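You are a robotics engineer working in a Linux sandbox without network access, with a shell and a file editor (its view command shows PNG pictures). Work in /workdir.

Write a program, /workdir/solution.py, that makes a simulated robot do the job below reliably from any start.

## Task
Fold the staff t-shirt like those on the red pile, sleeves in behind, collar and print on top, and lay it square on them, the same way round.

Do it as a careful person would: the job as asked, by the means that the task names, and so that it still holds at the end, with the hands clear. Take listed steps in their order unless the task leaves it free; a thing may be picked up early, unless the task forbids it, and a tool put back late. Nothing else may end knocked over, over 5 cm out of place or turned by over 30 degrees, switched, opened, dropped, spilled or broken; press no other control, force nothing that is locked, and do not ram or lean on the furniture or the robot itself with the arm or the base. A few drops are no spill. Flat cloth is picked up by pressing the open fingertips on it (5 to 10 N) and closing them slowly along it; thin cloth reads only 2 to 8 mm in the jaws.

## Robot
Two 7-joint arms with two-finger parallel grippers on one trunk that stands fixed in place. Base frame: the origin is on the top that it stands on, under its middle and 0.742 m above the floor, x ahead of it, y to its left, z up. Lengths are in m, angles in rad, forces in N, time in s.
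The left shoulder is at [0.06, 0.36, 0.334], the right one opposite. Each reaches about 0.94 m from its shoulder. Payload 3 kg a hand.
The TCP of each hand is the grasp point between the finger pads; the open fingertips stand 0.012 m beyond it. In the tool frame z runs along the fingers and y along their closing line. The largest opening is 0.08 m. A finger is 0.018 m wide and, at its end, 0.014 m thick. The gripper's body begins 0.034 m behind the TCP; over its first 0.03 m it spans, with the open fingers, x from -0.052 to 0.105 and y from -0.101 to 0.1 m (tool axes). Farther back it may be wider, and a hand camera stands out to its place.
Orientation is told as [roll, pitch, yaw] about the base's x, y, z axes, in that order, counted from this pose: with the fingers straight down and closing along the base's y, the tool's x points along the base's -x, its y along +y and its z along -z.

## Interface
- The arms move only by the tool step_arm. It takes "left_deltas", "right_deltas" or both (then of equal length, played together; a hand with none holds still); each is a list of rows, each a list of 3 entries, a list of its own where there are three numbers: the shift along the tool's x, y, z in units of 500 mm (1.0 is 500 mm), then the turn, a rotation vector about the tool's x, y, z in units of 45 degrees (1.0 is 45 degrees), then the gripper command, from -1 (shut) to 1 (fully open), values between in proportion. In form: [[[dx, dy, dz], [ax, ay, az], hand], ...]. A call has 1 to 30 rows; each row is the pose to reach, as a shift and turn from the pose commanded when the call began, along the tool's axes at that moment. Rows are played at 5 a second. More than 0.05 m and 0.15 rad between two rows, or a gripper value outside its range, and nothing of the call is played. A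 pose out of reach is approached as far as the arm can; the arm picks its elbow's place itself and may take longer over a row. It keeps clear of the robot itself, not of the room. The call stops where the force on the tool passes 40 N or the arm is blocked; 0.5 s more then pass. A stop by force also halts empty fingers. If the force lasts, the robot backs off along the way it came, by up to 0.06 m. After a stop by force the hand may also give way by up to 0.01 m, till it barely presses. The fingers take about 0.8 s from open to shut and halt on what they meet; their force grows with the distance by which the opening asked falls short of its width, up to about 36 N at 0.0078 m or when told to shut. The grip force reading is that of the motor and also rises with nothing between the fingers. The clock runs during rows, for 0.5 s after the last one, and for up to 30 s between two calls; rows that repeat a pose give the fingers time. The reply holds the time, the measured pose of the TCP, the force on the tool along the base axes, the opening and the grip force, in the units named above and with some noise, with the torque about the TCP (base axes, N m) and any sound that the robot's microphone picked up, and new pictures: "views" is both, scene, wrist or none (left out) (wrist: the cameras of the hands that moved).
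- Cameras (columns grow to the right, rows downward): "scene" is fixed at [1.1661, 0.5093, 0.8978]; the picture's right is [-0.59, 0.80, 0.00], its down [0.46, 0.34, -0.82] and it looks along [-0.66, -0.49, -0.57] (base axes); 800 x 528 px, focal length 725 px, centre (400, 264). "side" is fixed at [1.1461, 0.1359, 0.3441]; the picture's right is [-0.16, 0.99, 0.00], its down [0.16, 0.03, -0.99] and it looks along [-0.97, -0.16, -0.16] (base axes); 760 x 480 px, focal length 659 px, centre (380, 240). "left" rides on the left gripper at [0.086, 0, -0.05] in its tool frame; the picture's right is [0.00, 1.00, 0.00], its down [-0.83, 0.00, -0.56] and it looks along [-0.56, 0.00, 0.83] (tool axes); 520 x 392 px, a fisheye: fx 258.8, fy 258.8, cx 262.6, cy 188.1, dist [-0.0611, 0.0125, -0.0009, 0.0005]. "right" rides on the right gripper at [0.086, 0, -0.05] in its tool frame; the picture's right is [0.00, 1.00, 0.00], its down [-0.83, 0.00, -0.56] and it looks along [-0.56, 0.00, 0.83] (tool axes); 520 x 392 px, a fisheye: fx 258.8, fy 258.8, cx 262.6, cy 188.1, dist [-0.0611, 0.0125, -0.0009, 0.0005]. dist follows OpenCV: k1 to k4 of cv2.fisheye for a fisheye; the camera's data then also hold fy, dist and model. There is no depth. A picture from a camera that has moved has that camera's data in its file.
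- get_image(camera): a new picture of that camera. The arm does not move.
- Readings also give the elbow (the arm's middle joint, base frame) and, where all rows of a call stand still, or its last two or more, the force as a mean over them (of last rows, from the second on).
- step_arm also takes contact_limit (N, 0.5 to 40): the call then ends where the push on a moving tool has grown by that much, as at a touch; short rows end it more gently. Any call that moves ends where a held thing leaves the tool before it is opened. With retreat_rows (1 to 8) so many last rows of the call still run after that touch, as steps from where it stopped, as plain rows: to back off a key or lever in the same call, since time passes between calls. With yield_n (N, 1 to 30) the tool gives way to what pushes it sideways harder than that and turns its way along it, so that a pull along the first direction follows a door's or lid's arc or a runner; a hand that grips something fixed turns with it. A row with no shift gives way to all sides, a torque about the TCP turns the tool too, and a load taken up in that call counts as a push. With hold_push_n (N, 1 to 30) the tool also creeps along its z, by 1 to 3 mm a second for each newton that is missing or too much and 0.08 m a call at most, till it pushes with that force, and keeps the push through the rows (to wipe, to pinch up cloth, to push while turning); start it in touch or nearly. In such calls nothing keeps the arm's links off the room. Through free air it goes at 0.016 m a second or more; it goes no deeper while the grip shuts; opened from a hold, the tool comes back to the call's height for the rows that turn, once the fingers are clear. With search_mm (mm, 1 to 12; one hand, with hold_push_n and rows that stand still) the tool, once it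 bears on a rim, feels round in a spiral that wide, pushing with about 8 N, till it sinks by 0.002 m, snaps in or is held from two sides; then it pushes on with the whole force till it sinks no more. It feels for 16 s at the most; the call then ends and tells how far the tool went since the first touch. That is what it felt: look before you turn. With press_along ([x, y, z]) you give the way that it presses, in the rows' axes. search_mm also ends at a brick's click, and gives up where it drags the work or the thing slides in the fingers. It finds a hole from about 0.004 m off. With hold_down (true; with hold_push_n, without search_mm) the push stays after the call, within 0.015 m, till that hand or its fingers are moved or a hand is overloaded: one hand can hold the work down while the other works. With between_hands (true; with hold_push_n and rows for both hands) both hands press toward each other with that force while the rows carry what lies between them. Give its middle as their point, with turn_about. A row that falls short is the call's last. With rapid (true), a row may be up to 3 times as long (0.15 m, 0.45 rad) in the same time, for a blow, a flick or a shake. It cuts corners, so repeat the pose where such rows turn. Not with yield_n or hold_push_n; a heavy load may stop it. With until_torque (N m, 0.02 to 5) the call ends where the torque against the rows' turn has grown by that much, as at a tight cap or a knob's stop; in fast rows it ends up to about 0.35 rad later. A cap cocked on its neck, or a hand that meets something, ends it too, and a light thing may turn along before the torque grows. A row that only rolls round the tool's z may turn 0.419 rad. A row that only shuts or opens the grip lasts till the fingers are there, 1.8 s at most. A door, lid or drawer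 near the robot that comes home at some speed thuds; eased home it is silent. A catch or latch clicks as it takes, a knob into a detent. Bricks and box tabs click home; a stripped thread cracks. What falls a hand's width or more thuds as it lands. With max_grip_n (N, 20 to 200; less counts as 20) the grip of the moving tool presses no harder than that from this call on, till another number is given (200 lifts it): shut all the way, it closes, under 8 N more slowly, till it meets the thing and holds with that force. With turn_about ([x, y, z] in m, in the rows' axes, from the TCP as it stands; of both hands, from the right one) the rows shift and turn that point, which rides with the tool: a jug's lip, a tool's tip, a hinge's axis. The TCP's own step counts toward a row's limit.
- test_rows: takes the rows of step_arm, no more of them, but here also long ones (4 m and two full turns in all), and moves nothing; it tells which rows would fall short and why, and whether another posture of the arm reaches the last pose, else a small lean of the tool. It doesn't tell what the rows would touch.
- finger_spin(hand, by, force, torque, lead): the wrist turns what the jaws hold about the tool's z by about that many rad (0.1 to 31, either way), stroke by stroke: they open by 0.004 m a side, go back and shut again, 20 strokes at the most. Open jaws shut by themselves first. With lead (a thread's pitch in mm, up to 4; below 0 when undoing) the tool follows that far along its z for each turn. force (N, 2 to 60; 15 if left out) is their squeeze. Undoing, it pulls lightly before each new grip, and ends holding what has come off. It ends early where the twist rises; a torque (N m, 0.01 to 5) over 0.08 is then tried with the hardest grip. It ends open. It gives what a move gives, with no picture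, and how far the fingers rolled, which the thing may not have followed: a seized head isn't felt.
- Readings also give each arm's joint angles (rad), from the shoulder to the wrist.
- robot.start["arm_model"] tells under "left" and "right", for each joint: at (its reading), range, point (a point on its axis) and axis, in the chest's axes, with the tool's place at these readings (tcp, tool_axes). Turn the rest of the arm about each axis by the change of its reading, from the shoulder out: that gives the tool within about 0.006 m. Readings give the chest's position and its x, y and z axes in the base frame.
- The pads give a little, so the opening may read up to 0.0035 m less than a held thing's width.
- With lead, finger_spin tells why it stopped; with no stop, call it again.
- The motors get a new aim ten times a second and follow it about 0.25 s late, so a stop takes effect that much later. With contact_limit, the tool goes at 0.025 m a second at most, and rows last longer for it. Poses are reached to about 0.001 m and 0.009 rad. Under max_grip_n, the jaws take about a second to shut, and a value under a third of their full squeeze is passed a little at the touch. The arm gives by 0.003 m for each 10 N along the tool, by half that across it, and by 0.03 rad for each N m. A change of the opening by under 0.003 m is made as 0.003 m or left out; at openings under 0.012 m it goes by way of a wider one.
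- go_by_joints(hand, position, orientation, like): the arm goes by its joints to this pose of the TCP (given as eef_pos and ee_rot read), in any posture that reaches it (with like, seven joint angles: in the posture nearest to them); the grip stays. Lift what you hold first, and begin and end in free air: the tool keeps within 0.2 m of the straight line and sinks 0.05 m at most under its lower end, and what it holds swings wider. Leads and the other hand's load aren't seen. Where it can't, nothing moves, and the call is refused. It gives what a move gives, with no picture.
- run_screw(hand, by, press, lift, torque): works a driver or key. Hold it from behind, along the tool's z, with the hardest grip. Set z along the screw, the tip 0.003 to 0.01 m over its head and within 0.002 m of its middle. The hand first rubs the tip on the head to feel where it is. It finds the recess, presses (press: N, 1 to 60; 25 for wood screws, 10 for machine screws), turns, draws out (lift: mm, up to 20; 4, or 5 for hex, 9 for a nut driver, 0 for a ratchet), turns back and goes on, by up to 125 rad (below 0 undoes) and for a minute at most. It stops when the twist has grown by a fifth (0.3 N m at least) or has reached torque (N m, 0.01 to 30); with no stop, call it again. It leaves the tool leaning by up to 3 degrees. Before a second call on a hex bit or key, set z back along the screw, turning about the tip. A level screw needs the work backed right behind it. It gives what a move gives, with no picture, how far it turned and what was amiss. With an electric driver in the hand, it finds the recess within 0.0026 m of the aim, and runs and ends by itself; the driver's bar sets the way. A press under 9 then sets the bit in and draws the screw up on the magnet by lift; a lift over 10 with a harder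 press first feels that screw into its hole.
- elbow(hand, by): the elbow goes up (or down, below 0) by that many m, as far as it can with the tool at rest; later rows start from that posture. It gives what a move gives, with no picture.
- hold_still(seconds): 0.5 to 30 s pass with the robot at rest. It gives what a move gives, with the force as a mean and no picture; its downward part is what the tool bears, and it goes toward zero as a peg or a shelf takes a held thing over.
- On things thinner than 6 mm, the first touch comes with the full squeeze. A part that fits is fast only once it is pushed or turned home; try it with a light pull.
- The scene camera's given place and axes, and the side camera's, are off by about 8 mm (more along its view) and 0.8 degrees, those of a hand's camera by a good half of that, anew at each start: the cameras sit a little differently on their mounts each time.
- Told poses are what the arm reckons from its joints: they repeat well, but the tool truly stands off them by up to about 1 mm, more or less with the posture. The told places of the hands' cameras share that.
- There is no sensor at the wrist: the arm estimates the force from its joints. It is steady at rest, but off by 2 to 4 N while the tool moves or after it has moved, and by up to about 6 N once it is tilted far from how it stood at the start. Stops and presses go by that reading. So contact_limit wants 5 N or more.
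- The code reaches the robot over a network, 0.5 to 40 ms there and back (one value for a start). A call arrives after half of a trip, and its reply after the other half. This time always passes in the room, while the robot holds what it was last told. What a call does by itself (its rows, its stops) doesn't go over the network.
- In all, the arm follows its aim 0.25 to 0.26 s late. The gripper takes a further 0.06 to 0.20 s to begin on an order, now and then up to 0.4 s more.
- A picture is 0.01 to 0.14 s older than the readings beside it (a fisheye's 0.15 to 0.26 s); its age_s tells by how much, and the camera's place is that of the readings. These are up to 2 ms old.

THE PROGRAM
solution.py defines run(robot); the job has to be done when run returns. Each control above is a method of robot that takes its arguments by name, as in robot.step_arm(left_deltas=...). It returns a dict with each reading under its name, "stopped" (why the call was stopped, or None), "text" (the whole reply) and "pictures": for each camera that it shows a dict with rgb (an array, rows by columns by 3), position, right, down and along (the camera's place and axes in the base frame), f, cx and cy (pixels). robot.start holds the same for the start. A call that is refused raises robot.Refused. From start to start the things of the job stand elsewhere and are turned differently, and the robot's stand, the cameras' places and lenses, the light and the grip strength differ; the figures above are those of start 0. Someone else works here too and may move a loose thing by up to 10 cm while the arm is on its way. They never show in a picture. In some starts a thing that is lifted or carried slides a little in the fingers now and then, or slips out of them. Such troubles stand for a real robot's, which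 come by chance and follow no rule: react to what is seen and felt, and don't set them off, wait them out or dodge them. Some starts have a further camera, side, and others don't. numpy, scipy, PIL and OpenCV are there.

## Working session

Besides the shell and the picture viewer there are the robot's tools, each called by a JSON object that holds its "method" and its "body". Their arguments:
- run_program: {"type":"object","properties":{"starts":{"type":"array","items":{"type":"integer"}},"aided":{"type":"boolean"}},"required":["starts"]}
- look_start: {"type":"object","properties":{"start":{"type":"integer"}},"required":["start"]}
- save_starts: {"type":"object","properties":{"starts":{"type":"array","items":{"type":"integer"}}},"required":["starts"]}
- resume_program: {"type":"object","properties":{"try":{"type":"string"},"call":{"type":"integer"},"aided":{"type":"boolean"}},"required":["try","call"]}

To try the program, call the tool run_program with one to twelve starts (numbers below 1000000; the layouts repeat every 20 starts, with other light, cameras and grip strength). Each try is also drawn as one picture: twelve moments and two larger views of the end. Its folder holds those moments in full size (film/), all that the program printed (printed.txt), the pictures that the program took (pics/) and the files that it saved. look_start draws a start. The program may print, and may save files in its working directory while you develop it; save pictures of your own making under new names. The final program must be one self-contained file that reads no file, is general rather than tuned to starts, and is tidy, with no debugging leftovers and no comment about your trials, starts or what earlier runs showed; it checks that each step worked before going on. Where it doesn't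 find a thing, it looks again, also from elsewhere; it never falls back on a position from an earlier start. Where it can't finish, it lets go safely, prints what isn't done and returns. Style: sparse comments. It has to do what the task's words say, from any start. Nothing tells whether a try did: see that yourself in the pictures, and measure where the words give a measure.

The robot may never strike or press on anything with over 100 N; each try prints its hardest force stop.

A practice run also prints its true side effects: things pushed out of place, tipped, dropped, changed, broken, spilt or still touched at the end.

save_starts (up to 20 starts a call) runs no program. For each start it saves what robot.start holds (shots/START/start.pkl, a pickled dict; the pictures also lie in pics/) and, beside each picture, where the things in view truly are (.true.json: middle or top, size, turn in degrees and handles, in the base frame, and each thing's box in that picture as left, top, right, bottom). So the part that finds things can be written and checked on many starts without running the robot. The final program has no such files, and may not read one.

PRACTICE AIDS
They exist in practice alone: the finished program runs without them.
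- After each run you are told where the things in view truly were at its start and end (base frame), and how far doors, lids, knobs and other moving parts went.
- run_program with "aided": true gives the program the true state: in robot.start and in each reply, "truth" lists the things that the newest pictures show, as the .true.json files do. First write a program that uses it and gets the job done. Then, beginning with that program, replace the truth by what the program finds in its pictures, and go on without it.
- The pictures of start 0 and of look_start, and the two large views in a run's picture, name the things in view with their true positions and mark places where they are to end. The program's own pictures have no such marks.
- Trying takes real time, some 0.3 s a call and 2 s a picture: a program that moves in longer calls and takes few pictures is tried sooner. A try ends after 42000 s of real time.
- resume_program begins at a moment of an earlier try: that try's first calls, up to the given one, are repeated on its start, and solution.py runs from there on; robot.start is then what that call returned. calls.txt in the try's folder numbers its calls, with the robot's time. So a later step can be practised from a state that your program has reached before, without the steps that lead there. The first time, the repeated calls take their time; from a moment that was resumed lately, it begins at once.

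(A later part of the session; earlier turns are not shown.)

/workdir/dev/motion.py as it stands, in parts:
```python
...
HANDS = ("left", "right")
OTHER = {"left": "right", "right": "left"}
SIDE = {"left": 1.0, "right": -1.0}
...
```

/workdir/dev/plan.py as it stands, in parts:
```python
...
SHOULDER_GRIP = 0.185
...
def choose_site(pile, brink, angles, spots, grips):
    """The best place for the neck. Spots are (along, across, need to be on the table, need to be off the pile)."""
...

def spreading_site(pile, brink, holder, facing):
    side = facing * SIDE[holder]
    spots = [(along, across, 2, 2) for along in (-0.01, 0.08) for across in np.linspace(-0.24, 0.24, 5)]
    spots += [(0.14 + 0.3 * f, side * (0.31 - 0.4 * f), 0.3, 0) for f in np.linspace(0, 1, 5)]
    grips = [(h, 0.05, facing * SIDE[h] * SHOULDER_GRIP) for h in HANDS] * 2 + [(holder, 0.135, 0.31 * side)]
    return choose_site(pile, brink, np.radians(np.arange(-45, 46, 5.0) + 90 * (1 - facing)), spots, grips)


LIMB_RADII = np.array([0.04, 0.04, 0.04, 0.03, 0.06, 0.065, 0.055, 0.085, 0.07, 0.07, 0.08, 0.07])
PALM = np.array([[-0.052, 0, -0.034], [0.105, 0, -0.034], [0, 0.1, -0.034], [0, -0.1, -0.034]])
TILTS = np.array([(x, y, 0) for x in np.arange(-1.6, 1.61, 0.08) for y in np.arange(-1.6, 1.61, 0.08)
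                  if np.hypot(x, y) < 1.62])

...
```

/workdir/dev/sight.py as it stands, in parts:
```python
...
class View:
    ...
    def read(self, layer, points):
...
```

```bash
cd /workdir && cat dev/sight.py dev/spy.py dev/build.sh dev/t_plan.py
```

```text
CELL = 0.0025
CORNER = np.array([-0.2, -0.8, 0.0])
GRID = CORNER + CELL * np.stack(np.meshgrid(np.arange(500), np.arange(700), [0], indexing="ij"), -1)[:, :, 0]
PILE_HEIGHT = 0.04
PILE_SIZE = np.array([0.345, 0.27])


class Frame:
    """A place on the table with a direction: `a` runs from collar to fold, `l` to its left."""

    def __init__(self, origin, angle):
        self.origin, self.angle = np.asarray(origin, float), angle
        self.a, self.l = toward(angle), toward(angle + np.pi / 2)

    def __call__(self, along=0.0, across=0.0, up=0.0):
        along, across, up = (np.asarray(v, float)[..., None] for v in (along, across, up))
        return self.origin + along * self.a + across * self.l + up * UP

    def local(self, p):
        return np.sum((p - self.origin) * self.a, -1), np.sum((p - self.origin) * self.l, -1)


def pile_gap(pile, p):
    along, across = pile.local(p)
    return np.maximum(abs(along) - PILE_SIZE[0] / 2, abs(across) - PILE_SIZE[1] / 2)


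class View:
    """A hand camera's picture as layers that can be read at points of the room (NaN where unseen)."""

    def __init__(self, picture, trim=(0, 0, 0)):
        self.camera = picture
        self.axes = np.stack([picture[axis] for axis in ("right", "down", "along")], 1)
        self.position = picture["position"] + self.axes @ trim
        rgb = cv2.GaussianBlur(picture["rgb"].astype(np.float32), (0, 0), 0.6)
        plain = (rgb.min(2) > 40) & (rgb.max(2) < 240) & (rgb.min(2) > 0.65 * rgb.max(2))
        if plain.sum() > 500:
            rgb /= np.median(rgb[plain] / rgb[plain][:, 1:2], 0)
        r, g, b = np.moveaxis(rgb, 2, 0)
        row, col = np.indices(r.shape)
        across = abs(col - picture["cx"])
        hidden = (row > 335) | ((row > 250) & (across > 60)) | (np.hypot(across, row - picture["cy"]) > 250)
        blind = np.where(hidden, np.nan, 0)
        self.ink = np.clip(np.minimum(((g - b) / (r + 30) - 0.10) / 0.15, (g - 70) / 70), 0, 1) + blind
        self.cloth = np.clip(((r - g) / (r + 20) - 0.17) / 0.25 + 1.2 * self.ink, 0, 1)
        self.grey = np.log(g + 10) + blind

    def read(self, layer, points):
        c = self.camera
        x, y, z = np.moveaxis((points - self.position) @ self.axes, -1, 0)
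        r = np.hypot(x, y) + 1e-9
        t = np.arctan2(r, z)
        scale = t * np.polyval([*c["dist"][::-1], 1], t * t) / r
        where = [c["fy"] * scale * y + c["cy"], c["f"] * scale * x + c["cx"]]
        return ndimage.map_coordinates(getattr(self, layer), where, order=1, cval=np.nan)


def common(views, layer, points):
    return np.nan_to_num(np.fmin.reduce([v.read(layer, points) for v in views]))


def clearest(views, layer, points):
    """Each point as seen by the nearest camera that has it in view."""
    values = np.array([v.read(layer, points) for v in views])
    distance = np.array([length(points - v.position) for v in views]) + 9 * np.isnan(values)
    return np.nan_to_num(np.take_along_axis(values, distance.argmin(0)[None], 0)[0])


def blur(field, size):
    return cv2.GaussianBlur(field.astype(np.float32), (0, 0), size / CELL)


def lookup(field, points):
    cells = np.moveaxis((points - CORNER)[..., :2] / CELL, -1, 0)
    return ndimage.map_coordinates(field, cells, order=1, mode="nearest")


def largest(mask):
    labels, count = ndimage.label(mask)
    return labels == np.argmax(np.bincount(labels.ravel())[1:]) + 1 if count else mask


def outline(mask):
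    contours, _ = cv2.findContours(mask.astype(np.uint8), cv2.RETR_EXTERNAL, cv2.CHAIN_APPROX_NONE)
    cells = max(contours, key=len)[:, 0]
    return GRID[cells[:, 1], cells[:, 0]]


def run_out(cloth, starts, way, reach):
    """How far the cloth goes on from each start along a direction (NaN if it does not end within reach)."""
    steps = np.arange(0, reach, 0.001)
    bare = lookup(cloth, np.atleast_2d(starts)[:, None] + steps[:, None] * way) < 0.5
    return np.where(bare.any(1) & ~bare[:, 0], steps[bare.argmax(1)], np.nan)


def sides(cloth, frame, reach=0.21):
    """Distances from a folded shirt's axes to its left, right, fold and collar edges."""
    along, across = np.linspace(-0.12, 0.14, 14), np.linspace(-0.11, 0.11, 12)
    return (along, across, *(run_out(cloth, frame(along), s * frame.l, reach - 0.04) for s in (1, -1)),
            *(run_out(cloth, frame(0, across), s * frame.a, reach) for s in (1, -1)))


def plan_view(views, height):
    return [clearest(views, layer, GRID + height * UP) for layer in ("cloth", "ink")]


def find_print(cloth, ink):
    emblem = largest((blur(ink, 0.012) > 0.4) & (blur(cloth - ink, 0.04) > 0.15))
    return GRID[emblem].mean(0) if emblem.sum() * CELL ** 2 > 0.004 else None


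def find_pile(views, table):
    cloth, ink = plan_view(views, table + PILE_HEIGHT)
    middle = find_print(cloth, ink)
    if middle is None:
        return None, 0
    middle[2] = table
    angles = np.radians(np.arange(0, 360, 3.0))
    guesses = Frame((middle - 0.075 * toward(angles))[:, None], angles[:, None])
    along, across = (m.ravel() for m in np.meshgrid(np.linspace(-0.21, 0.21, 43), np.linspace(-0.17, 0.17, 35)))
    weight = np.where((abs(along) < PILE_SIZE[0] / 2) & (abs(across) < PILE_SIZE[1] / 2), 2.0, -1.0)
    best = np.argmax(lookup(cloth, guesses(along, across)) @ weight)
    pile = Frame(guesses.origin[best, 0], angles[best])
    for _ in range(2):
        along, across, left, right, fold, collar = sides(cloth, pile)

        def misfit(q):
            return np.concatenate([left - q[1] - q[2] * along - PILE_SIZE[1] / 2,
                                   right + q[1] + q[2] * along - PILE_SIZE[1] / 2,
                                   fold - q[0] + q[2] * across - PILE_SIZE[0] / 2,
                                   collar + q[0] - q[2] * across - PILE_SIZE[0] / 2])

        q = least_squares(lambda q: np.nan_to_num(misfit(q)), np.zeros(3), loss="soft_l1", f_scale=0.004).x
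        pile = Frame(pile(q[0], q[1]), pile.angle + q[2])
    return pile, np.mean(abs(misfit(q)) < 0.015)


def find_brink(views, pile):
    """The table's front edge: a line at table height that every view shows in the same place."""
    angles = pile.angle + np.radians(np.arange(-40, 40, 0.5))
    offsets, run = np.arange(0.15, 0.45, 0.003), np.arange(-0.1, 0.86, 0.008)
    scores = []
    for angle in angles:
        points = Frame(pile.origin, angle)(offsets[:, None], run)
        contrast = []
        for v in views:
            grey = np.where(v.read("cloth", points) > 0.1, np.nan, v.read("grey", points))
            jump = abs((grey[3:] - grey[:-3]).reshape(len(offsets) - 3, -1, 6).mean(2))
            contrast.append(np.minimum(np.nan_to_num(jump), 0.25).mean(1))
        scores.append(contrast)
    scores = np.array(scores)
    agreed = ndimage.maximum_filter(scores, (3, 1, 7)).min(1) + 0.2 * scores.mean(1)
    i, j = np.unravel_index(agreed.argmax(), agreed.shape)
    return Frame(pile.origin + (offsets[j] + 0.0045) * toward(angles[i]), angles[i])


def loose_cloth(views, pile, height=0.005):
    cloth = common(views, "cloth", GRID + (pile.origin[2] + height) * UP)
    mask = largest(blur((cloth > 0.5) & (pile_gap(pile, GRID) > 0.02), 0.004) > 0.5)
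    return ndimage.binary_fill_holes(mask) if mask.sum() * CELL ** 2 > 0.015 else None


def tips(mask):
    """Points where the cloth's outline sticks out, each with its outward direction, the sharpest first."""
    rim = outline(mask)
    around = lookup(blur(mask, 0.05), rim) + 0.3 * lookup(blur(mask, 0.02), rim)
    found = []
    for i in np.argsort(around):
        if all(length(rim[i] - p) > 0.08 for p, _ in found):
            near = GRID[mask][length(GRID[mask] - rim[i]) < 0.07]
            found.append((rim[i], unit(rim[i] - near.mean(0))))
    return found


def smooth_rim(mask):
    rim = ndimage.gaussian_filter1d(outline(mask), 1.0, axis=0, mode="wrap")
    run = np.cumsum(length(rim - np.roll(rim, 1, 0)))
    return np.stack([np.interp(np.arange(0, run[-1], CELL), run, c, period=run[-1]) for c in rim.T], 1)


def find_collar(mask, expected, leeway):
    """The neck's frame and the shoulders' edges, left then right: two horns on the outline with a hollow between."""
    rim = smooth_rim(mask)
    if np.cross(rim, np.roll(rim, -1, 0))[:, 2].sum() < 0:
        rim = rim[::-1]
    before, after = unit(rim - np.roll(rim, 7, 0)), unit(np.roll(rim, -7, 0) - rim)
    bend = np.arctan2(np.cross(before, after)[:, 2], np.sum(before * after, 1))
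    horns = np.flatnonzero((bend > 0.45) & (bend == ndimage.maximum_filter1d(bend, 15, mode="wrap")))
    best, found = 3.0, (None, None)
    for i in horns:
        for j in horns[(abs((horns - i) % len(rim) * CELL - 0.17) < 0.06)]:
            neck = Frame((rim[i] + rim[j]) / 2, heading(rim[i] - rim[j]) - np.pi / 2)
            hollow = neck.local(np.roll(rim, -i, 0)[:(j - i) % len(rim)])[0]
            edges = [rim[(k + way * np.arange(70)) % len(rim)] for k, way in ((i, -1), (j, 1))]
            slopes = [np.arctan2(*neck.local(neck.origin + e[40] - e[0]) * np.array([1, s])) for e, s in zip(edges, (1, -1))]
            misfit = length([(length(rim[i] - rim[j]) - 0.155) / 0.025, np.log(max(hollow.mean(), 1e-4) / 0.013) / 0.55,
                             *((slope - 0.5) / 0.3 for slope in slopes), wrap(neck.angle - expected.angle) / 0.5,
                             length((neck.origin - expected.origin) * LEVEL) / leeway])
            if misfit < best:
                best, found = misfit, (Frame(neck(0.016, 0, expected.origin[2]), neck.angle), edges)
    log('collar', best)  #dev
    return found


def lowest_corner(views, axis):
    """The lowest part of the hanging cloth, from its outlines in several views."""
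    span = np.arange(-0.17, 0.17, 0.005)
    points = axis * [1, 1, 0] + np.stack(np.meshgrid(span, span, np.arange(0.19, 0.42, 0.005), indexing="ij"), -1)
    labels, count = ndimage.label(np.all([v.read("cloth", points) > 0.5 for v in views], 0))
    solid = points[(np.bincount(labels.ravel()) > 250)[labels] & (labels > 0)]
    if not len(solid):
        return None
    bottom = solid[np.argsort(solid[:, 2])[3]]
    end = solid[(solid[:, 2] < bottom[2] + 0.03) & (length(solid - bottom) < 0.06)]
    return np.append(end.mean(0)[:2], bottom[2])


import json as _json, time as _time, traceback as _tb
_LOG=open('log.txt','w')
def log(*a):
    print(*[np.round(x,4).tolist() if isinstance(x,(np.ndarray,float)) else x for x in a],file=_LOG,flush=True)
class Spy:
    def __init__(s,robot): s._r=robot; s.start=robot.start; s.Refused=robot.Refused; s.n=0; s.truth=robot.start.get('truth'); s.shirt=None; s.note(robot.start)
    def note(s,r):
        for t in r.get('truth') or []:
            if t['name']=='staff t-shirt': s.shirt=t; log('   truth',t)
    def __getattr__(s,name):
        def call(**k):
            t0=_time.time(); s.n+=1
            try: r=getattr(s._r,name)(**k)
            except s.Refused as e: log('#',s.n,name,'REFUSED',e); raise
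            for c,v in (r.get('pictures') or {}).items():
                cv2.imwrite(f'c{s.n:03d}_{c}.png',v['rgb'][...,::-1])
                _json.dump({k:(x.tolist() if isinstance(x,np.ndarray) else x) for k,x in v.items() if k!='rgb'},open(f'c{s.n:03d}_{c}.json','w'))
            extra=[l for l in r['text'].split('\n') if not l.startswith(('left_','right_','chest','time_s','left joints allow','right joints allow','stops so far','stopped in'))]
            fn=[f.name for f in _tb.extract_stack() if f.filename==__file__ and f.name not in('call','move','run','test','fits','go')][-2:]
            if 'left_eef_pos' in r and name!='test_rows':
                log('#',s.n,'/'.join(fn),'t',r['time_s'],*[f"{h[0]}{np.round(r[h+'_eef_pos'],3).tolist()} w{r[h+'_gripper_width']}" for h in HANDS if h+'_deltas' in k or k.get('hand')==h],list(r.get('pictures') or '') or '',r['stopped'] or '',extra or '')
                log('   state',*[(r[h+'_joint angles'],r[h+'_force']) for h in HANDS],'real',round(_time.time()-t0,1))
            else: log('#',s.n,'/'.join(fn),name,extra)
            s.note(r)
            return r
        return call
_run=run
def run(robot):
    try: _run(Spy(robot))
    except Exception: log(_tb.format_exc()); print('EXC')
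cd /workdir; cat dev/motion.py dev/sight.py dev/plan.py dev/job.py dev/spy.py > solution.py
import sys,glob,time; sys.path.insert(0,'dev')
from vis import *
exec(''.join(open(f'dev/{n}.py').read() for n in('motion','sight','plan')))
o=pickle.load(open('dev/layouts.pkl','rb')); ims=[]
for s in range(20):
    pile,br=Frame(*o[s][:2]),Frame(*o[s][2:4]); t0=time.time()
    hs={f:halving_site(pile,br,f) for f in(1,-1)}; f=min(hs,key=lambda f:hs[f][1])
    sp,c=spreading_site(pile,br,'left' if f>0 else 'right',f)
    print(s,*[(f,np.round(h.origin[:2],2).tolist(),round(np.degrees(h.angle)),round(float(c),2)) for f,(h,c) in hs.items()],'spread',np.round(sp.origin[:2],2),round(np.degrees(sp.angle)),round(c,2),round(time.time()-t0,1))
    im=np.full((275,400,3),255,np.uint8); px=lambda p:(int((0.9-p[1])/.004),int((1.0-p[0])/.004))
    cv2.line(im,px(br(0,-.3)),px(br(0,1.3)),(0,0,0))
    cv2.fillPoly(im,[np.array([px(pile(a*.172,b*.135)) for a,b in((1,1),(1,-1),(-1,-1),(-1,1))])],(255,150,150))
    for p,r in(((0,0),.05),((.06,.36),.08),((.06,-.36),.08)): cv2.circle(im,px(p),int(r/.004),(120,120,120),-1)
    h=hs[f][0]
    cv2.polylines(im,[np.array([px(h(a,b)) for a,b in((0,0),(-.02,.08),(.03,.23),(.14,.35),(.25,.23),(.33,.23),(.33,-.23),(.25,-.23),(.14,-.35),(.03,-.23),(-.02,-.08))])],True,(0,0,255))
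    cv2.line(im,px(h(.035,.138)),px(h(.305,.138)),(0,0,255),2)
    cv2.polylines(im,[np.array([px(sp(a,b)) for a,b in((.14,.35),(.03,.23),(-.02,.08),(0,0),(.35,0),(0,0),(-.02,-.08),(.03,-.23),(.14,-.35))])],False,(0,160,0))
    cv2.putText(im,str(s),(5,20),0,0.7,(0,0,0),2); ims.append(im)
cv2.imwrite('v/a.jpg',grid(ims,5)[...,::-1],[1,90])
```

```bash
cd /workdir && python3 dev/t_plan.py && cat dev/e6.py | sed -n 60,240p
```

```text
0 (1, [0.21, 0.08], 0, 0.21) (-1, [0.55, 0.25], 170, 0.17) spread [0.42 0.34] 195 0.0 1.0
1 (1, [0.19, 0.12], -10, 0.12) (-1, [0.55, 0.25], 170, 0.09) spread [0.43 0.27] 190 0.0 1.0
2 (1, [0.29, -0.25], 45, 0.21) (-1, [0.4, 0.15], 205, 0.42) spread [ 0.23 -0.21] 20 0.03 1.0
3 (1, [0.21, -0.02], 30, 0.08) (-1, [0.55, 0.25], 170, 0.15) spread [0.23 0.3 ] -30 0.0 1.0
4 (1, [0.25, -0.27], 35, 0.24) (-1, [0.53, 0.04], 190, 0.42) spread [ 0.2  -0.22] 10 0.08 1.0
5 (1, [0.3, -0.22], 45, 0.05) (-1, [0.54, -0.13], 155, 0.12) spread [ 0.26 -0.09] 10 0.02 1.0
6 (1, [0.24, -0.01], 45, 0.22) (-1, [0.55, 0.25], 170, 0.2) spread [0.41 0.32] 190 0.0 1.0
7 (1, [0.32, -0.24], 65, 0.04) (-1, [0.53, -0.13], 155, 0.13) spread [ 0.26 -0.08] 10 0.01 0.9
8 (1, [0.19, -0.04], 25, 0.06) (-1, [0.55, 0.25], 170, 0.11) spread [0.22 0.32] -25 0.0 0.9
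9 (1, [0.23, 0.19], -5, 0.06) (-1, [0.57, 0.19], 165, 0.06) spread [0.43 0.27] 190 0.0 0.9
10 (1, [0.31, -0.25], 60, 0.16) (-1, [0.52, -0.06], 165, 0.25) spread [ 0.22 -0.28] 10 0.05 0.9
11 (1, [0.21, 0.08], 0, 0.17) (-1, [0.55, 0.25], 170, 0.14) spread [0.43 0.32] 195 0.0 0.9
12 (1, [0.31, -0.26], 60, 0.22) (-1, [0.4, 0.15], 205, 0.37) spread [ 0.23 -0.28] 25 0.0 0.9
13 (1, [0.21, 0.2], -10, 0.29) (-1, [0.55, 0.3], 175, 0.14) spread [0.4  0.37] 195 0.0 0.9
14 (1, [0.25, -0.17], 30, 0.21) (-1, [0.53, 0.1], 200, 0.29) spread [ 0.24 -0.28] 15 0.03 0.9
15 (1, [0.18, 0.09], -10, 0.27) (-1, [0.55, 0.25], 170, 0.21) spread [0.4  0.37] 195 0.01 0.9
16 (1, [0.27, -0.17], 35, 0.23) (-1, [0.54, 0.13], 205, 0.34) spread [ 0.23 -0.28] 25 0.01 0.9
17 (1, [0.28, -0.22], 50, 0.19) (-1, [0.52, -0.06], 165, 0.28) spread [ 0.2  -0.28] 10 0.07 0.9
18 (1, [0.23, -0.1], 25, 0.04) (-1, [0.54, 0.13], 205, 0.08) spread [0.26 0.02] -5 0.01 0.9
19 (1, [0.27, 0.18], -10, 0.04) (-1, [0.61, 0.21], 165, 0.02) spread [0.46 0.31] 200 0.0 1.0
        options = {h: (p + 0.016 * UP, spin((yaw + twist)[:, None] * UP) @ DOWNWARD @ spin(tilt[:, None] * [0, 1, 0]),
                       0.1 * tilt ** 2 + 0.02 * (twist / slack) ** 2) for h, (p, yaw) in grips.items()}
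        chosen = best_pair(options, self.pile, self.arms.aim)
        turns = {h: options[h][1][i] for h, i in chosen.items()}
        spots = {h: grips[h][0] - 0.006 * turns[h][:, 2] * LEVEL for h in grips}
        above = {h: (spots[h] + 0.12 * UP, grips[h][1] + twist[i], tilt[i] * turns[h][:, 1]) for h, i in chosen.items()}
        log('pinch',{h:(np.round(spots[h],3).tolist(),round(above[h][1],2),round(tilt[i],2),round(float(strain(h,options[h][0],turns[h],self.pile)),3)) for h,i in chosen.items()})
        self.go(*self.route(above), {h: (spots[h] + 0.06 * UP, turns[h], opening) for h in grips},
                {"step": 0.012, **{h: (spots[h] + 0.028 * UP,) for h in grips}}, **FAST)
        if push:
            self.go({"rows": 6, **{h: () for h in grips}}, {h: (None, None, 0.0) for h in grips}, hold_push_n=push,views='both')
            for h in grips:
                self.arms.aim[h] = (*self.arms.measured(h), 0.0)
        else:
            for h in grips:
                self.arms.move({h: (spots[h] - 0.012 * UP,)}, step=0.004, contact_limit=5)
            self.go({h: (None, None, 0.0) for h in grips},views='both')
        if min(self.arms.width(h) for h in grips) < 0.001:
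            raise Setback("the pinch came up empty")

    def survey(self):
        views = self.look({"left": self.overhead("left", np.array([0.5, 0.3, 0]), 0.58),
                           "right": self.overhead("right", np.array([0.38, -0.16, 0]), 0.62)})
        self.pile, _ = find_pile(views, -0.005)
        self.brink = find_brink(views, self.pile)
        return loose_cloth(views, self.pile)

    def lift_by_tip(self, hand, heap):
        tip, out = tips(heap)[0]
        views = self.look({"left": self.parked("left"), "right": self.overhead("right", self.pile.origin, 0.5, self.pile.angle)})
        self.pile, fit = find_pile(views[1:], -0.005); log('pile',self.pile.origin,np.degrees(self.pile.angle),fit)
        views = self.look({hand: self.overhead(hand, tip + 0.03 * out, 0.36), OTHER[hand]: self.parked(OTHER[hand])})
        heap = loose_cloth(views[:1], self.pile)
        tip, out = tips(heap)[0]
        spot = GRID[heap][length(GRID[heap] - tip) < 0.04].mean(0)
        self.pinch({hand: (spot, easy_yaw(hand, spot, heading(out)))}, 0.06, slack=1.2)
        self.table = self.arms.place(hand)[2] - 0.0165
        self.pile.origin[2] = self.table
        middle, yaw = GRID[heap].mean(0), bearing(hand, HANG)
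        self.go(*self.route({hand: ((spot + middle) / 2 + 0.25 * UP, self.yaw[hand])}, {hand: (middle + 0.65 * UP, yaw)},
                            {hand: (HANG, yaw, 1.45 * toward(yaw - np.pi / 2))}), **FAST)

    def take_lowest(self, hand):
        def way(degrees):
            return toward(-SIDE[hand] * np.radians(degrees))

        views, eye = [], HANG * LEVEL + 0.22 * UP
        for d in (way(92), way(148), way(120)):
            views += self.look({hand: camera_pose(eye - 0.3 * d, eye + 0.065 * UP, np.cross(UP, d))})
        corner = lowest_corner(views, HANG); log('corner',corner)
        if corner is None:
            raise Setback("no hanging corner in view")
        self.yaw[hand] = heading(d)
        turn, spot = spin(1.6 * np.cross(d, UP)) @ down(heading(d)), corner + 0.024 * UP
        self.go({hand: (spot - 0.11 * d, turn, 0.08)}, {hand: (spot + 0.008 * d,), "step": 0.025}, views='both', **FAST)
        self.go({hand: (None, None, 0.0)})
        if self.arms.width(hand) < 0.0005:
            raise Setback("missed the hanging corner")

    def spread(self, holder, facing):
        taker, side = OTHER[holder], facing * SIDE[holder]
        site, _ = spreading_site(self.pile, self.brink, holder, facing)
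        span = length(self.arms.place(holder) - self.arms.place(taker)) - 0.03
        log('spread',site.origin,np.degrees(site.angle),span)
        base = wrap(site.angle, np.pi)

        def hold(along, up, slope=0.66, across=0.32):
            p = site(along, side * across, up)
            return {holder: (p, base - SIDE[holder] * 1.4), taker: (p + span * (np.sin(slope) * UP - side * np.cos(slope) * site.l), base - SIDE[taker] * 1.4)}

        self.go(*self.route(hold(0.1, 0.56, 0.1, 0.36), hold(0.0, 0.27)), {"rows": 3}, views='both', **FAST)
        self.arms.robot.get_image(camera='side') if 'side' in self.arms.robot.start['pictures'] else 0
        self.go(*self.route(hold(-0.04, 0.22), hold(0.10, 0.10), hold(0.17, 0.035)), step=0.035)
        last = site(0.32, -0.2 * side, 0.33)
        self.go({holder: (None, None, 0.08)})
        self.go(*self.route({holder: (self.arms.place(holder) + 0.2 * UP, self.yaw[holder]), taker: (last, self.yaw[taker])},
                            {taker: (site(0.34, -0.15 * side, 0.13), self.yaw[taker])}), step=0.048)
        self.go({taker: (None, None, 0.08)})
        return site

    def view_site(self, site, facing, along):
        yaw = wrap(site.angle, np.pi)
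        rise = {h: (self.arms.place(h) * LEVEL + 0.25 * UP, self.yaw[h]) for h in HANDS}
        return self.look(*self.route(rise), {h: (*self.overhead(h, site(along, 0.18 * facing * SIDE[h]), 0.48, yaw), 0.08) for h in HANDS})

    def take_shoulders(self, site, facing):
        views = self.view_site(site, facing, 0.08)
        cloth = clearest(views, "cloth", GRID + (self.table + 0.004) * UP)
        neck = np.array(self.arms.robot.shirt['neck']) * LEVEL + self.table * UP
        k = VAR['k']; grips = {}
        for h in HANDS:
            s = facing * SIDE[h]
            arc = neck + (k + 0.004) * toward(site.angle + s * np.radians(np.arange(135, 30, -0.5)))
            ok = (lookup(cloth, arc) > 0.5) & (pile_gap(self.pile, arc) > 0.01)
            i = ok.argmax() if ok.any() else 100
            spot = arc[min(i + int(0.022 / k / np.radians(0.5)), len(arc) - 1)]
            grips[h] = spot + UP * PILE_HEIGHT * (pile_gap(self.pile, spot) < 0.01)
        yaw = heading(grips["left"] - grips["right"]) - np.pi / 2
        self.pinch({h: (p, yaw) for h, p in grips.items()}, VAR['so'], slack=0.5, push=VAR['push'])

    def halve(self, facing):
        site, _ = halving_site(self.pile, self.brink, facing)
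        half = length((self.arms.place("left") - self.arms.place("right")) * LEVEL) / 2 - 0.004
        yaw = wrap(site.angle, np.pi)
        level = 0.022 + 0.36 * (VAR['k'] - 0.14)
        drop = 0.66 - level + 0.012
        log('halve',site.origin,np.degrees(site.angle),half,drop)

        def hold(along, up, tilt=0.0):
            return {h: (site(along, facing * SIDE[h] * half, up), yaw, -tilt * site.l) for h in HANDS}

        back = facing * toward(self.yaw["left"])
        rise = {h: (self.arms.place(h) + 0.25 * UP + 0.12 * back, self.yaw[h]) for h in HANDS}
        self.go(*self.route(rise, hold(0.12, drop + 0.06)), **FAST)
        self.go(*self.route(hold(-0.04, drop + 0.05)), {"rows": 5}, views='both')
        self.arms.robot.get_image(camera='side') if 'side' in self.arms.robot.start['pictures'] else 0
        self.go(*self.route(hold(-0.03, drop + 0.01), hold(0.14, drop - 0.10), hold(0.35, drop - 0.32)), step=0.03, views='scene')
        self.go(*self.route(hold(0.17, 0.12), hold(level, 0.03, 0.3)), step=0.03, views='scene') if False else None
        end = hold(level, 0.025, 0.3)
        for h in HANDS:
            end[h][0][2] += PILE_HEIGHT * (pile_gap(self.pile, end[h][0]) < 0.04) + 0.015 * (pile_gap(self.pile, end[h][0]) < 0.12)
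        self.go(*self.route(hold(0.19, 0.14), end), step=0.03, views='scene')
        self.go({h: (None, None, 0.04) for h in HANDS})
        return site

    def take_crease(self, site, facing):
        views = self.view_site(site, facing, 0.16)
        cloth = clearest(views, "cloth", GRID + (self.table + 0.008) * UP)
        shirt = Frame(np.array(self.arms.robot.shirt['neck']) * LEVEL + self.table * UP, site.angle)
        fold = 0.15 + np.nanmedian(run_out(cloth, shirt(0.15, CREASE + np.linspace(-.02, .02, 5)), shirt.a, 0.28))
        log('crease',shirt.origin,fold)
        yaw = site.angle
        self.pinch({"right": (shirt(0.035, CREASE), yaw), "left": (shirt(fold - 0.028, CREASE), yaw - np.pi * (facing < 0))}, VAR['ro'], push=VAR['rpush'])
        return shirt, fold

    def lay_on_pile(self, shirt, fold):
        pile = self.pile
        span = length(self.arms.place("left") - self.arms.place("right"))
        start, turn = shirt(0.035 + span / 2), wrap(pile.angle - shirt.angle + 1) - 1
        flip = {h: np.pi * round((self.yaw[h] - shirt.angle) / np.pi) for h in HANDS}
        middle = pile(0.035 + span / 2 - fold / 2 + 0.005)

        def hold(across, up, tilt=0.0, share=1.0):
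            f = Frame(start + share * (middle - start), shirt.angle + share * turn)
            station = {h: (f(SIDE[h] * span / 2, across, PILE_HEIGHT + up), f.angle + flip[h], -tilt * f.a) for h in HANDS}
            for h, (p, _, _) in station.items():
                while length(p - SHOULDER[h]) > 0.925:
                    p += 0.003 * f.l
            return station

        self.go(*self.route(hold(CREASE - 0.01, 0.06, share=0), hold(0.0, 0.3, share=0)), views='scene')
        self.go(*self.route(hold(0.04, 0.53, share=0.15), *[hold(0.04 + 0.08 * s, 0.54, share=s) for s in np.linspace(0.15, 1, 2 + int(abs(turn) / 0.4))[1:]]), {"rows": 5}, views='both')
        self.arms.robot.get_image(camera='side') if 'side' in self.arms.robot.start['pictures'] else 0
        self.go(*self.route(hold(0.10, 0.50), hold(-0.15, 0.285)), step=0.025, views='scene')
        self.go(*self.route(hold(0.01, 0.125, 0.3), hold(0.125, 0.03, 0.5)), step=0.025, views='both')
        self.go({h: (None, None, 0.035) for h in HANDS})
        self.go({h: (self.arms.place(h) - 0.07 * self.arms.aim[h][1][:, 2],) for h in HANDS}, step=0.02)
        self.look(*self.route({h: (self.arms.place(h) + 0.15 * UP, self.yaw[h]) for h in HANDS}),
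                  {"left": (*self.parked("left"), 0.08), "right": (*self.overhead("right", pile.origin, 0.46, pile.angle), 0.08)})
        self.arms.robot.get_image(camera='side') if 'side' in self.arms.robot.start['pictures'] else 0


VAR={}
XS=[(.36,.183),(.405,.124),(.311,.008),(.412,.079),(.311,-.072),(.421,-.047),(.391,.128),(.398,-.067),(.376,.064),(.424,.104),(.314,.011),(.383,.114),(.333,.055),(.396,.184),(.352,.025),(.374,.199),(.303,.069),(.3,-.039),(.444,.007),(.495,.132)]
def run(robot):
    n=int(np.argmin(length(np.array(XS)-robot.shirt['centre'][:2])))
    facing,k,so,push,ro,rpush={19:(-1,.2,.04,None,.05,None),9:(-1,.17,.03,6,.06,8),13:(-1,.23,.04,6,.04,8),0:(1,.2,.03,None,.05,8),8:(1,.2,.04,6,.06,None),3:(1,.23,.03,None,.05,8),
       5:(1,.2,.04,None,.05,8),7:(1,.23,.04,6,.06,8),18:(1,.17,.04,None,.06,None),12:(1,.2,.03,6,.05,8),17:(1,.17,.03,None,.05,None),14:(1,.2,.04,6,.04,8)}.get(n,(1,.2,.04,6,.05,8))
    VAR.update(k=k,so=so,push=push,ro=ro,rpush=rpush); log(n,facing,VAR)
    job = Job(robot)
    heap = job.survey()
    holder = "left" if facing > 0 else "right"
    job.lift_by_tip(holder, heap)
    job.take_lowest(OTHER[holder])
    site = job.spread(holder, facing)
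    job.take_shoulders(site, facing)
    site = job.halve(facing)
    job.lay_on_pile(*job.take_crease(site, facing))
```

View /workdir/v/a.jpg

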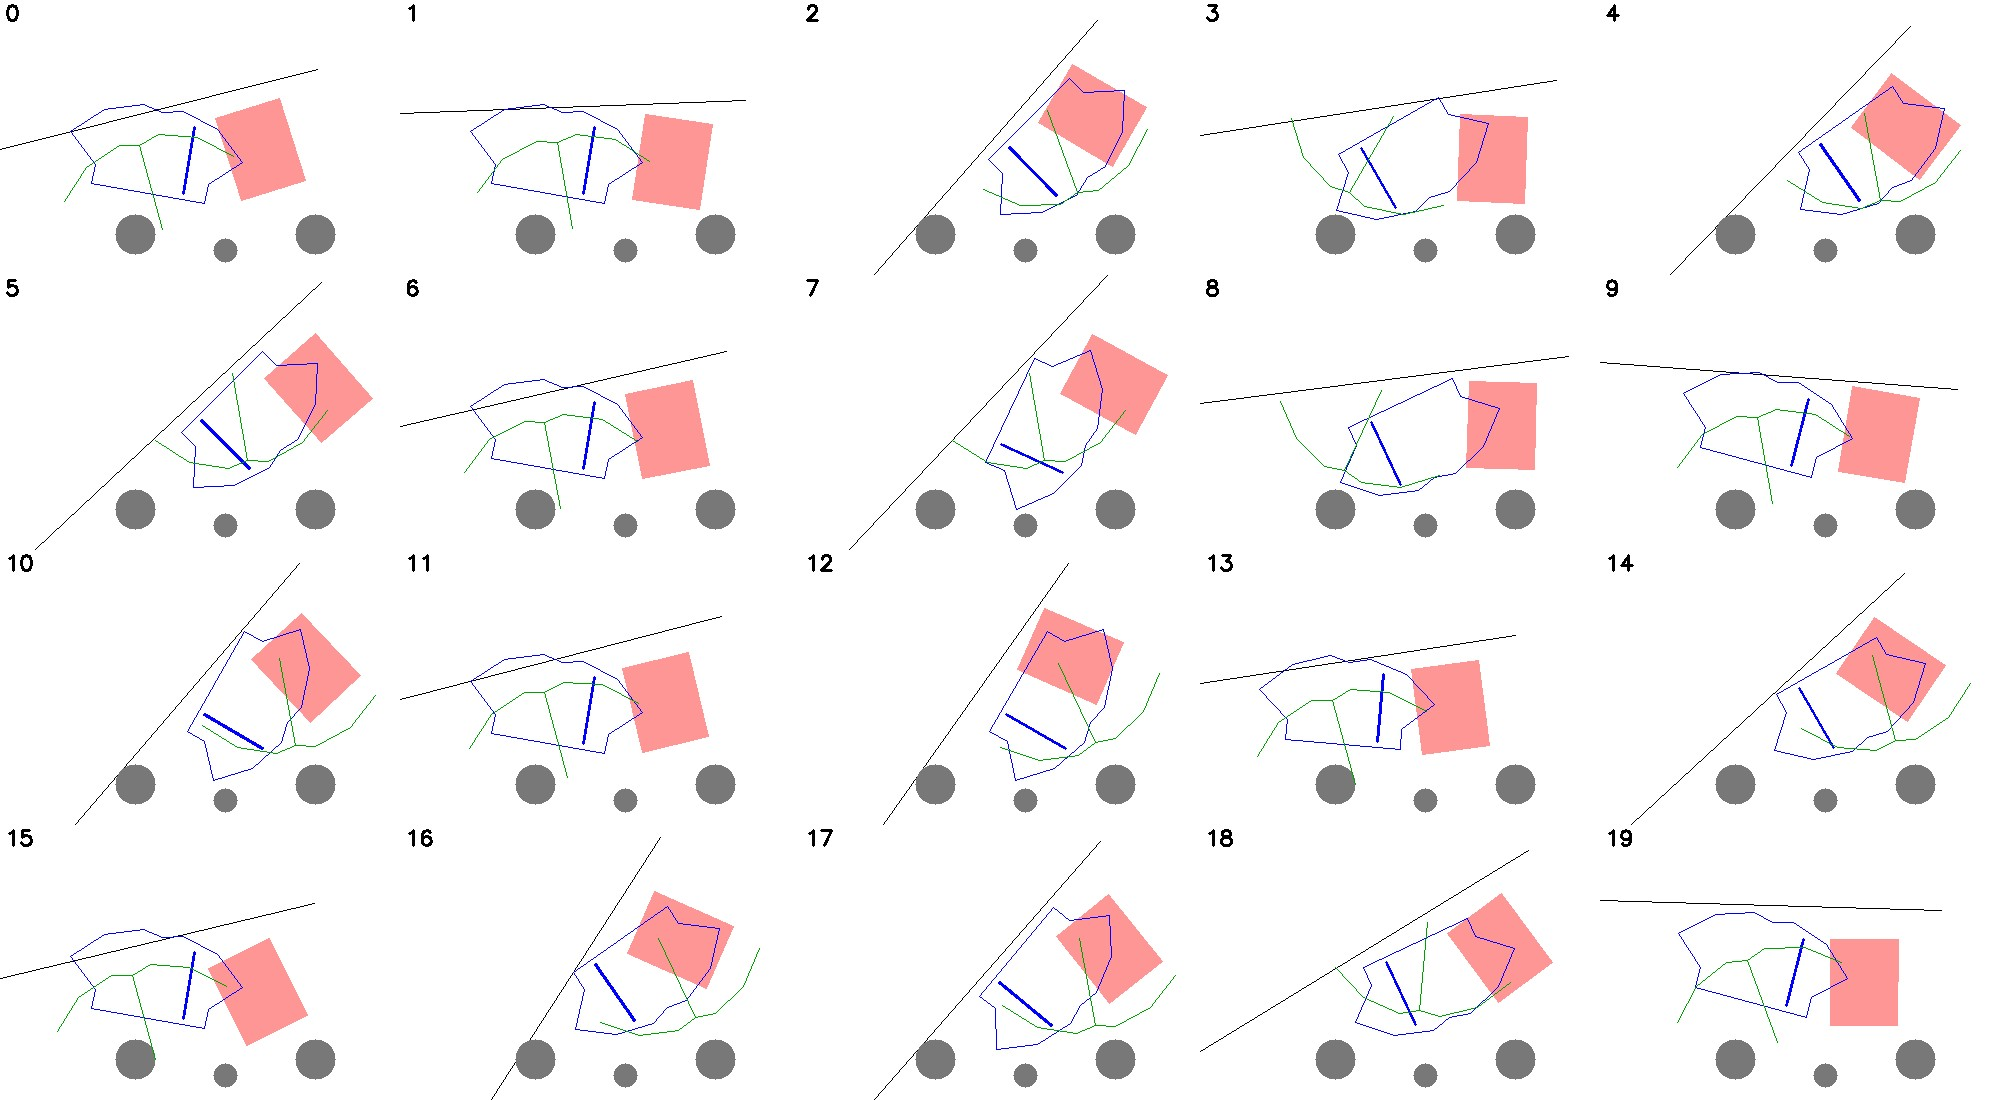

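```bash
cd /workdir && for d in runs/010_*; do echo $d $(grep -h '^spread\|^halve' $d/log.txt | cut -c1-120 | tr '\n' ' '); done; grep -v 'truth\|state' runs/010_start19/log.txt | cut -c1-220; ls runs/010_start19 | head -80
```

```text
runs/010_start0
runs/010_start12 spread [0.27, -0.1, -0.0081] 10.0 0.7246 halve [0.35, -0.22, -0.0081] 65.0 0.1744 0.6284
runs/010_start13
runs/010_start14 spread [0.24, -0.06, -0.0069] 5.0 0.7251
runs/010_start17 spread [0.21, -0.22, -0.01] 10.0 0.6601
runs/010_start18
runs/010_start19 spread [0.47, 0.29, -0.0012] 160.0 0.6975 halve [0.61, 0.25, -0.0012] 170.0 0.1843 0.6284
runs/010_start3
runs/010_start5 spread [0.27, -0.1, -0.0113] 10.0 0.73
runs/010_start7 spread [0.27, -0.08, -0.0043] 10.0 0.6494
runs/010_start8
runs/010_start9 spread [0.48, 0.39, -0.0071] 175.0 0.7153
19 -1 {'k': 0.2, 'so': 0.04, 'push': None, 'ro': 0.05, 'rpush': None}
# 1 survey/look t 1.9 l[0.559, 0.292, 0.5] w0.08 r[0.43, -0.128, 0.54] w0.08 ['scene', 'right', 'left']  
# 2 lift_by_tip/look t 4.8 l[0.45, 0.5, 0.38] w0.08 r[0.428, -0.158, 0.416] w0.08 ['scene', 'right', 'left']  
pile [0.3641, -0.1577, -0.005] -0.3059 1.0
# 3 lift_by_tip/look t 7.1 l[0.45, 0.5, 0.381] w0.08 r[0.338, 0.229, 0.29] w0.08 ['scene', 'right', 'left']  
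pinch {'right': ([0.381, 0.19, 0.0], np.float64(2.72), np.float64(0.0), 0.0)}
# 4 lift_by_tip/pinch t 10.5 r[0.381, 0.191, 0.028] w0.06   
# 5 lift_by_tip/pinch t 12.2 r[0.381, 0.191, 0.015] w0.06  stopped in row 6 (right hand): the force on the tool changed by as much as was asked; the commanded pose now lies on the row's line, as far along as the tool got
# 6 lift_by_tip/pinch t 14.3 r[0.381, 0.191, 0.016] w0.0064 ['scene', 'right']  
# 7 lift_by_tip t 20.1 r[0.38, -0.006, 1.038] w0.006   
# 8 take_lowest/look t 22.6 l[0.388, 0.22, 0.282] w0.08 ['scene', 'left']  
# 9 take_lowest/look t 24.6 l[0.568, 0.118, 0.282] w0.08 ['scene', 'left']  
# 10 take_lowest/look t 26.2 l[0.491, 0.192, 0.282] w0.08 ['scene', 'left']  
corner [0.3373, 0.01, 0.29]
# 11 take_lowest t 28.3 l[0.334, 0.002, 0.315] w0.08 ['scene', 'left']  
# 12 take_lowest t 30.4 l[0.334, 0.002, 0.316] w0.0036   
spread [0.47, 0.29, -0.0012] 160.0 0.6975
# 13 spread t 35.7 l[0.549, 0.508, 0.697] w0.0036 r[0.36, -0.011, 0.267] w0.006 ['scene', 'right', 'left']  
# 14 spread get_image ['taken']
# 15 spread t 38.7 l[0.388, 0.565, 0.461] w0.0036 r[0.201, 0.048, 0.033] w0.006   
# 16 spread t 40.7 r[0.2, 0.048, 0.033] w0.0796   
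# 17 spread t 43.9 l[0.201, 0.545, 0.13] w0.0036 r[0.201, 0.046, 0.233] w0.0796   
# 18 spread t 45.4 l[0.201, 0.545, 0.129] w0.08   
# 19 view_site/look t 48.2 l[0.512, 0.465, 0.399] w0.08 r[0.39, 0.125, 0.399] w0.0796 ['scene', 'right', 'left']  
pinch {'left': ([0.53, 0.483, -0.001], np.float64(-0.78), np.float64(0.0), 0.0), 'right': ([0.264, 0.215, -0.001], np.float64(-0.78), np.float64(0.0), 0.0)}
# 20 take_shoulders/pinch t 51.2 l[0.529, 0.482, 0.027] w0.04 r[0.264, 0.215, 0.027] w0.0396   
# 21 take_shoulders/pinch t 52.8 l[0.53, 0.482, 0.014] w0.04  stopped in row 5 (left hand): the force on the tool changed by as much as was asked; the commanded pose now lies on the row's line, as far along as the tool g
# 22 take_shoulders/pinch t 54.3 r[0.264, 0.216, 0.015] w0.0396  stopped in row 5 (right hand): the force on the tool changed by as much as was asked; the commanded pose now lies on the row's line, as far along as the to
# 23 take_shoulders/pinch t 59.8 l[0.53, 0.482, 0.014] w0.004 r[0.264, 0.215, 0.015] w0.0032 ['scene', 'right', 'left']  
halve [0.61, 0.25, -0.0012] 170.0 0.1843 0.6284
# 24 halve t 64.8 l[0.522, 0.454, 0.688] w0.0036 r[0.46, 0.091, 0.686] w0.0032   
# 25 halve t 68.3 l[0.68, 0.425, 0.677] w0.0036 r[0.619, 0.062, 0.677] w0.0032 ['scene', 'right', 'left']  
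# 26 halve get_image ['taken']
# 27 halve t 73.5 l[0.296, 0.493, 0.307] w0.0036 r[0.233, 0.13, 0.307] w0.0032 ['scene']  
# 28 halve t 77.3 l[0.599, 0.44, 0.024] w0.0036 r[0.535, 0.077, 0.039] w0.0032 ['scene']  
# 29 halve t 78.4 l[0.598, 0.44, 0.024] w0.0396 r[0.535, 0.076, 0.038] w0.0402   
# 30 view_site/look t 80.8 l[0.541, 0.446, 0.4] w0.0796 r[0.477, 0.087, 0.4] w0.08 ['scene', 'right', 'left']  
crease [0.606, 0.262, -0.0012] 0.312
pinch {'right': ([0.548, 0.132, -0.001], np.float64(2.97), np.float64(0.0), 0.0), 'left': ([0.303, 0.175, -0.001], np.float64(-0.17), np.float64(0.08), 0.0)}
# 31 take_crease/pinch t 85.8 l[0.303, 0.175, 0.026] w0.0496 r[0.548, 0.133, 0.026] w0.05   
# 32 take_crease/pinch t 87.2 r[0.548, 0.132, 0.017] w0.05  stopped in row 4 (right hand): the force on the tool changed by as much as was asked; the commanded pose now lies on the row's line, as far along as the tool go
# 33 take_crease/pinch t 88.7 l[0.303, 0.175, 0.017] w0.0498  stopped in row 4 (left hand): the force on the tool changed by as much as was asked; the commanded pose now lies on the row's line, as far along as the tool g
# 34 take_crease/pinch t 90.4 l[0.303, 0.176, 0.017] w0.0062 r[0.548, 0.133, 0.018] w0.0068 ['scene', 'right', 'left']  
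# 35 lay_on_pile t 94.0 l[0.327, 0.31, 0.338] w0.0062 r[0.572, 0.266, 0.339] w0.0064 ['scene']  
# 36 lay_on_pile t 101.7 l[0.466, 0.033, 0.578] w0.006 r[0.228, -0.043, 0.579] w0.006   
# 37 lay_on_pile t 104.7 l[0.498, -0.039, 0.578] w0.006 r[0.25, -0.038, 0.578] w0.006 ['scene', 'right', 'left']  
# 38 lay_on_pile get_image ['taken']
# 39 lay_on_pile t 109.8 l[0.497, -0.308, 0.323] w0.0058 r[0.247, -0.307, 0.323] w0.0054 ['scene']  
# 40 lay_on_pile t 114.9 l[0.498, -0.033, 0.068] w0.0058 r[0.249, -0.032, 0.069] w0.0054 ['scene', 'right', 'left']  
# 41 lay_on_pile t 116.0 l[0.499, -0.033, 0.068] w0.0348 r[0.249, -0.033, 0.069] w0.0354   
# 42 lay_on_pile t 117.5 l[0.498, 0.0, 0.129] w0.0348 r[0.244, -0.009, 0.134] w0.0354   
# 43 lay_on_pile/look t 122.7 l[0.472, 0.27, 0.334] w0.0798 r[0.347, -0.095, 0.338] w0.08 ['scene', 'right', 'left']  ['left hand out of reach, approached as far as the arm can: row 12 (row 12: joint 2, 7 at its end (1 i
Traceback (most recent call last):
  File "solution.py", line 677, in run
    try: _run(Spy(robot))
         ~~~~^^^^^^^^^^^^
  File "solution.py", line 646, in run
    job.lay_on_pile(*job.take_crease(site, facing))
    ~~~~~~~~~~~~~~~^^^^^^^^^^^^^^^^^^^^^^^^^^^^^^^^
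  File "solution.py", line 626, in lay_on_pile
    self.look(*self.route({h: (self.arms.place(h) + 0.15 * UP, self.yaw[h]) for h in HANDS}),
    ~~~~~~~~~^^^^^^^^^^^^^^^^^^^^^^^^^^^^^^^^^^^^^^^^^^^^^^^^^^^^^^^^^^^^^^^^^^^^^^^^^^^^^^^^
  File "solution.py", line 438, in look
    self.go(*steps, {"rows": 2}, views="both", **FAST)
    ~~~~~~~^^^^^^^^^^^^^^^^^^^^^^^^^^^^^^^^^^^^^^^^^^^
  File "solution.py", line 424, in go
    raise Setback(self.arms.reading["stopped"] or "a pose was out of reach")
<run_path>.Setback: a pose was out of reach

c001_left.json
c001_left.png
c001_right.json
c001_right.png
c001_scene.json
c001_scene.png
c002_left.json
c002_left.png
c002_right.json
c002_right.png
c002_scene.json
c002_scene.png
c003_left.json
c003_left.png
c003_right.json
c003_right.png
c003_scene.json
c003_scene.png
c006_right.json
c006_right.png
c006_scene.json
c006_scene.png
c008_left.json
c008_left.png
c008_scene.json
c008_scene.png
c009_left.json
c009_left.png
c009_scene.json
c009_scene.png
c010_left.json
c010_left.png
c010_scene.json
c010_scene.png
c011_left.json
c011_left.png
c011_scene.json
c011_scene.png
c013_left.json
c013_left.png
c013_right.json
c013_right.png
c013_scene.json
c013_scene.png
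c014_side.json
c014_side.png
c019_left.json
c019_left.png
c019_right.json
c019_right.png
c019_scene.json
c019_scene.png
c023_left.json
c023_left.png
c023_right.json
c023_right.png
c023_scene.json
c023_scene.png
c025_left.json
c025_left.png
c025_right.json
c025_right.png
c025_scene.json
c025_scene.png
c026_side.json
c026_side.png
c027_scene.json
c027_scene.png
c028_scene.json
c028_scene.png
c030_left.json
c030_left.png
c030_right.json
c030_right.png
c030_scene.json
c030_scene.png
c034_left.json
c034_left.png
c034_right.json
c034_right.png
```

```bash
cd /workdir && python3 - <<'E'
s=open('dev/plan.py').read()
a=s.index('def spreading_site'); b=s.index('LIMB_RADII =')
s=s[:a]+'''def spreading_site(pile, brink, holder, facing):
    side = facing * SIDE[holder]
    spots = [(along, across, 2, 2) for along in (-0.01, 0.07) for across in np.linspace(-0.22, 0.22, 5)]
    spots += [(0.11 + 0.25 * f, side * (0.3 - 0.52 * f), 0.15, 0) for f in np.linspace(0, 1, 7)]
    spots += [(0.15, -side * across, 0, 0.4) for across in (0.1, 0.2, 0.3)]
    grips = [(h, 0.05, facing * SIDE[h] * SHOULDER_GRIP) for h in HANDS]
    grips += [(holder, 0.11, 0.3 * side), (OTHER[holder], 0.35, -0.22 * side)]
    angles = np.arange(-30, 16, 5.0) if facing > 0 else np.arange(135, 181, 5.0)
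    return choose_site(pile, brink, np.radians(angles), spots, grips)


'''+s[b:]
open('dev/plan.py','w').write(s)
s=open('dev/t_plan.py').read()
s=s.replace("    cv2.putText","    sd=f*SIDE['left' if f>0 else 'right']; cv2.line(im,px(sp(.105,.305*sd)),px(sp(.36,-.22*sd)),(0,200,200))\n    cv2.putText")
open('dev/t_plan.py','w').write(s)
E
python3 dev/t_plan.py
```

```text
0 (1, [0.21, 0.08], 0, 0.21) (-1, [0.55, 0.25], 170, 0.17) spread [0.4  0.41] 175 0.01 0.8
1 (1, [0.19, 0.12], -10, 0.12) (-1, [0.55, 0.25], 170, 0.09) spread [0.41 0.38] 170 0.0 0.8
2 (1, [0.29, -0.25], 45, 0.21) (-1, [0.4, 0.15], 205, 0.42) spread [ 0.21 -0.08] 0 0.05 0.8
3 (1, [0.21, -0.02], 30, 0.08) (-1, [0.55, 0.25], 170, 0.15) spread [0.22 0.34] -20 0.0 0.8
4 (1, [0.25, -0.27], 35, 0.24) (-1, [0.53, 0.04], 190, 0.42) spread [ 0.2  -0.01] -10 0.07 0.8
5 (1, [0.3, -0.22], 45, 0.05) (-1, [0.54, -0.13], 155, 0.12) spread [0.25 0.  ] 0 0.02 0.8
6 (1, [0.24, -0.01], 45, 0.22) (-1, [0.55, 0.25], 170, 0.2) spread [0.4  0.41] 175 0.01 0.8
7 (1, [0.32, -0.24], 65, 0.04) (-1, [0.53, -0.13], 155, 0.13) spread [ 0.26 -0.01] 0 0.01 0.9
8 (1, [0.19, -0.04], 25, 0.06) (-1, [0.55, 0.25], 170, 0.11) spread [0.22 0.34] -20 0.0 0.9
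9 (1, [0.23, 0.19], -5, 0.06) (-1, [0.57, 0.19], 165, 0.06) spread [0.41 0.32] 160 0.0 0.8
10 (1, [0.31, -0.25], 60, 0.16) (-1, [0.52, -0.06], 165, 0.25) spread [0.22 0.01] -10 0.06 0.8
11 (1, [0.21, 0.08], 0, 0.17) (-1, [0.55, 0.25], 170, 0.14) spread [0.4  0.41] 175 0.0 0.8
12 (1, [0.31, -0.26], 60, 0.22) (-1, [0.4, 0.15], 205, 0.37) spread [ 0.25 -0.27] 15 0.02 0.8
13 (1, [0.21, 0.2], -10, 0.29) (-1, [0.55, 0.3], 175, 0.14) spread [0.4  0.41] 175 0.0 0.8
14 (1, [0.25, -0.17], 30, 0.21) (-1, [0.53, 0.1], 200, 0.29) spread [0.24 0.05] -10 0.03 0.8
15 (1, [0.18, 0.09], -10, 0.27) (-1, [0.55, 0.25], 170, 0.21) spread [0.39 0.41] 175 0.01 0.8
16 (1, [0.27, -0.17], 35, 0.23) (-1, [0.54, 0.13], 205, 0.34) spread [ 0.23 -0.04] -5 0.04 0.8
17 (1, [0.28, -0.22], 50, 0.19) (-1, [0.52, -0.06], 165, 0.28) spread [0.2  0.01] -15 0.06 0.8
18 (1, [0.23, -0.1], 25, 0.04) (-1, [0.54, 0.13], 205, 0.08) spread [0.24 0.08] -15 0.0 0.8
19 (1, [0.27, 0.18], -10, 0.04) (-1, [0.61, 0.21], 165, 0.02) spread [0.45 0.26] 150 0.0 0.8
```

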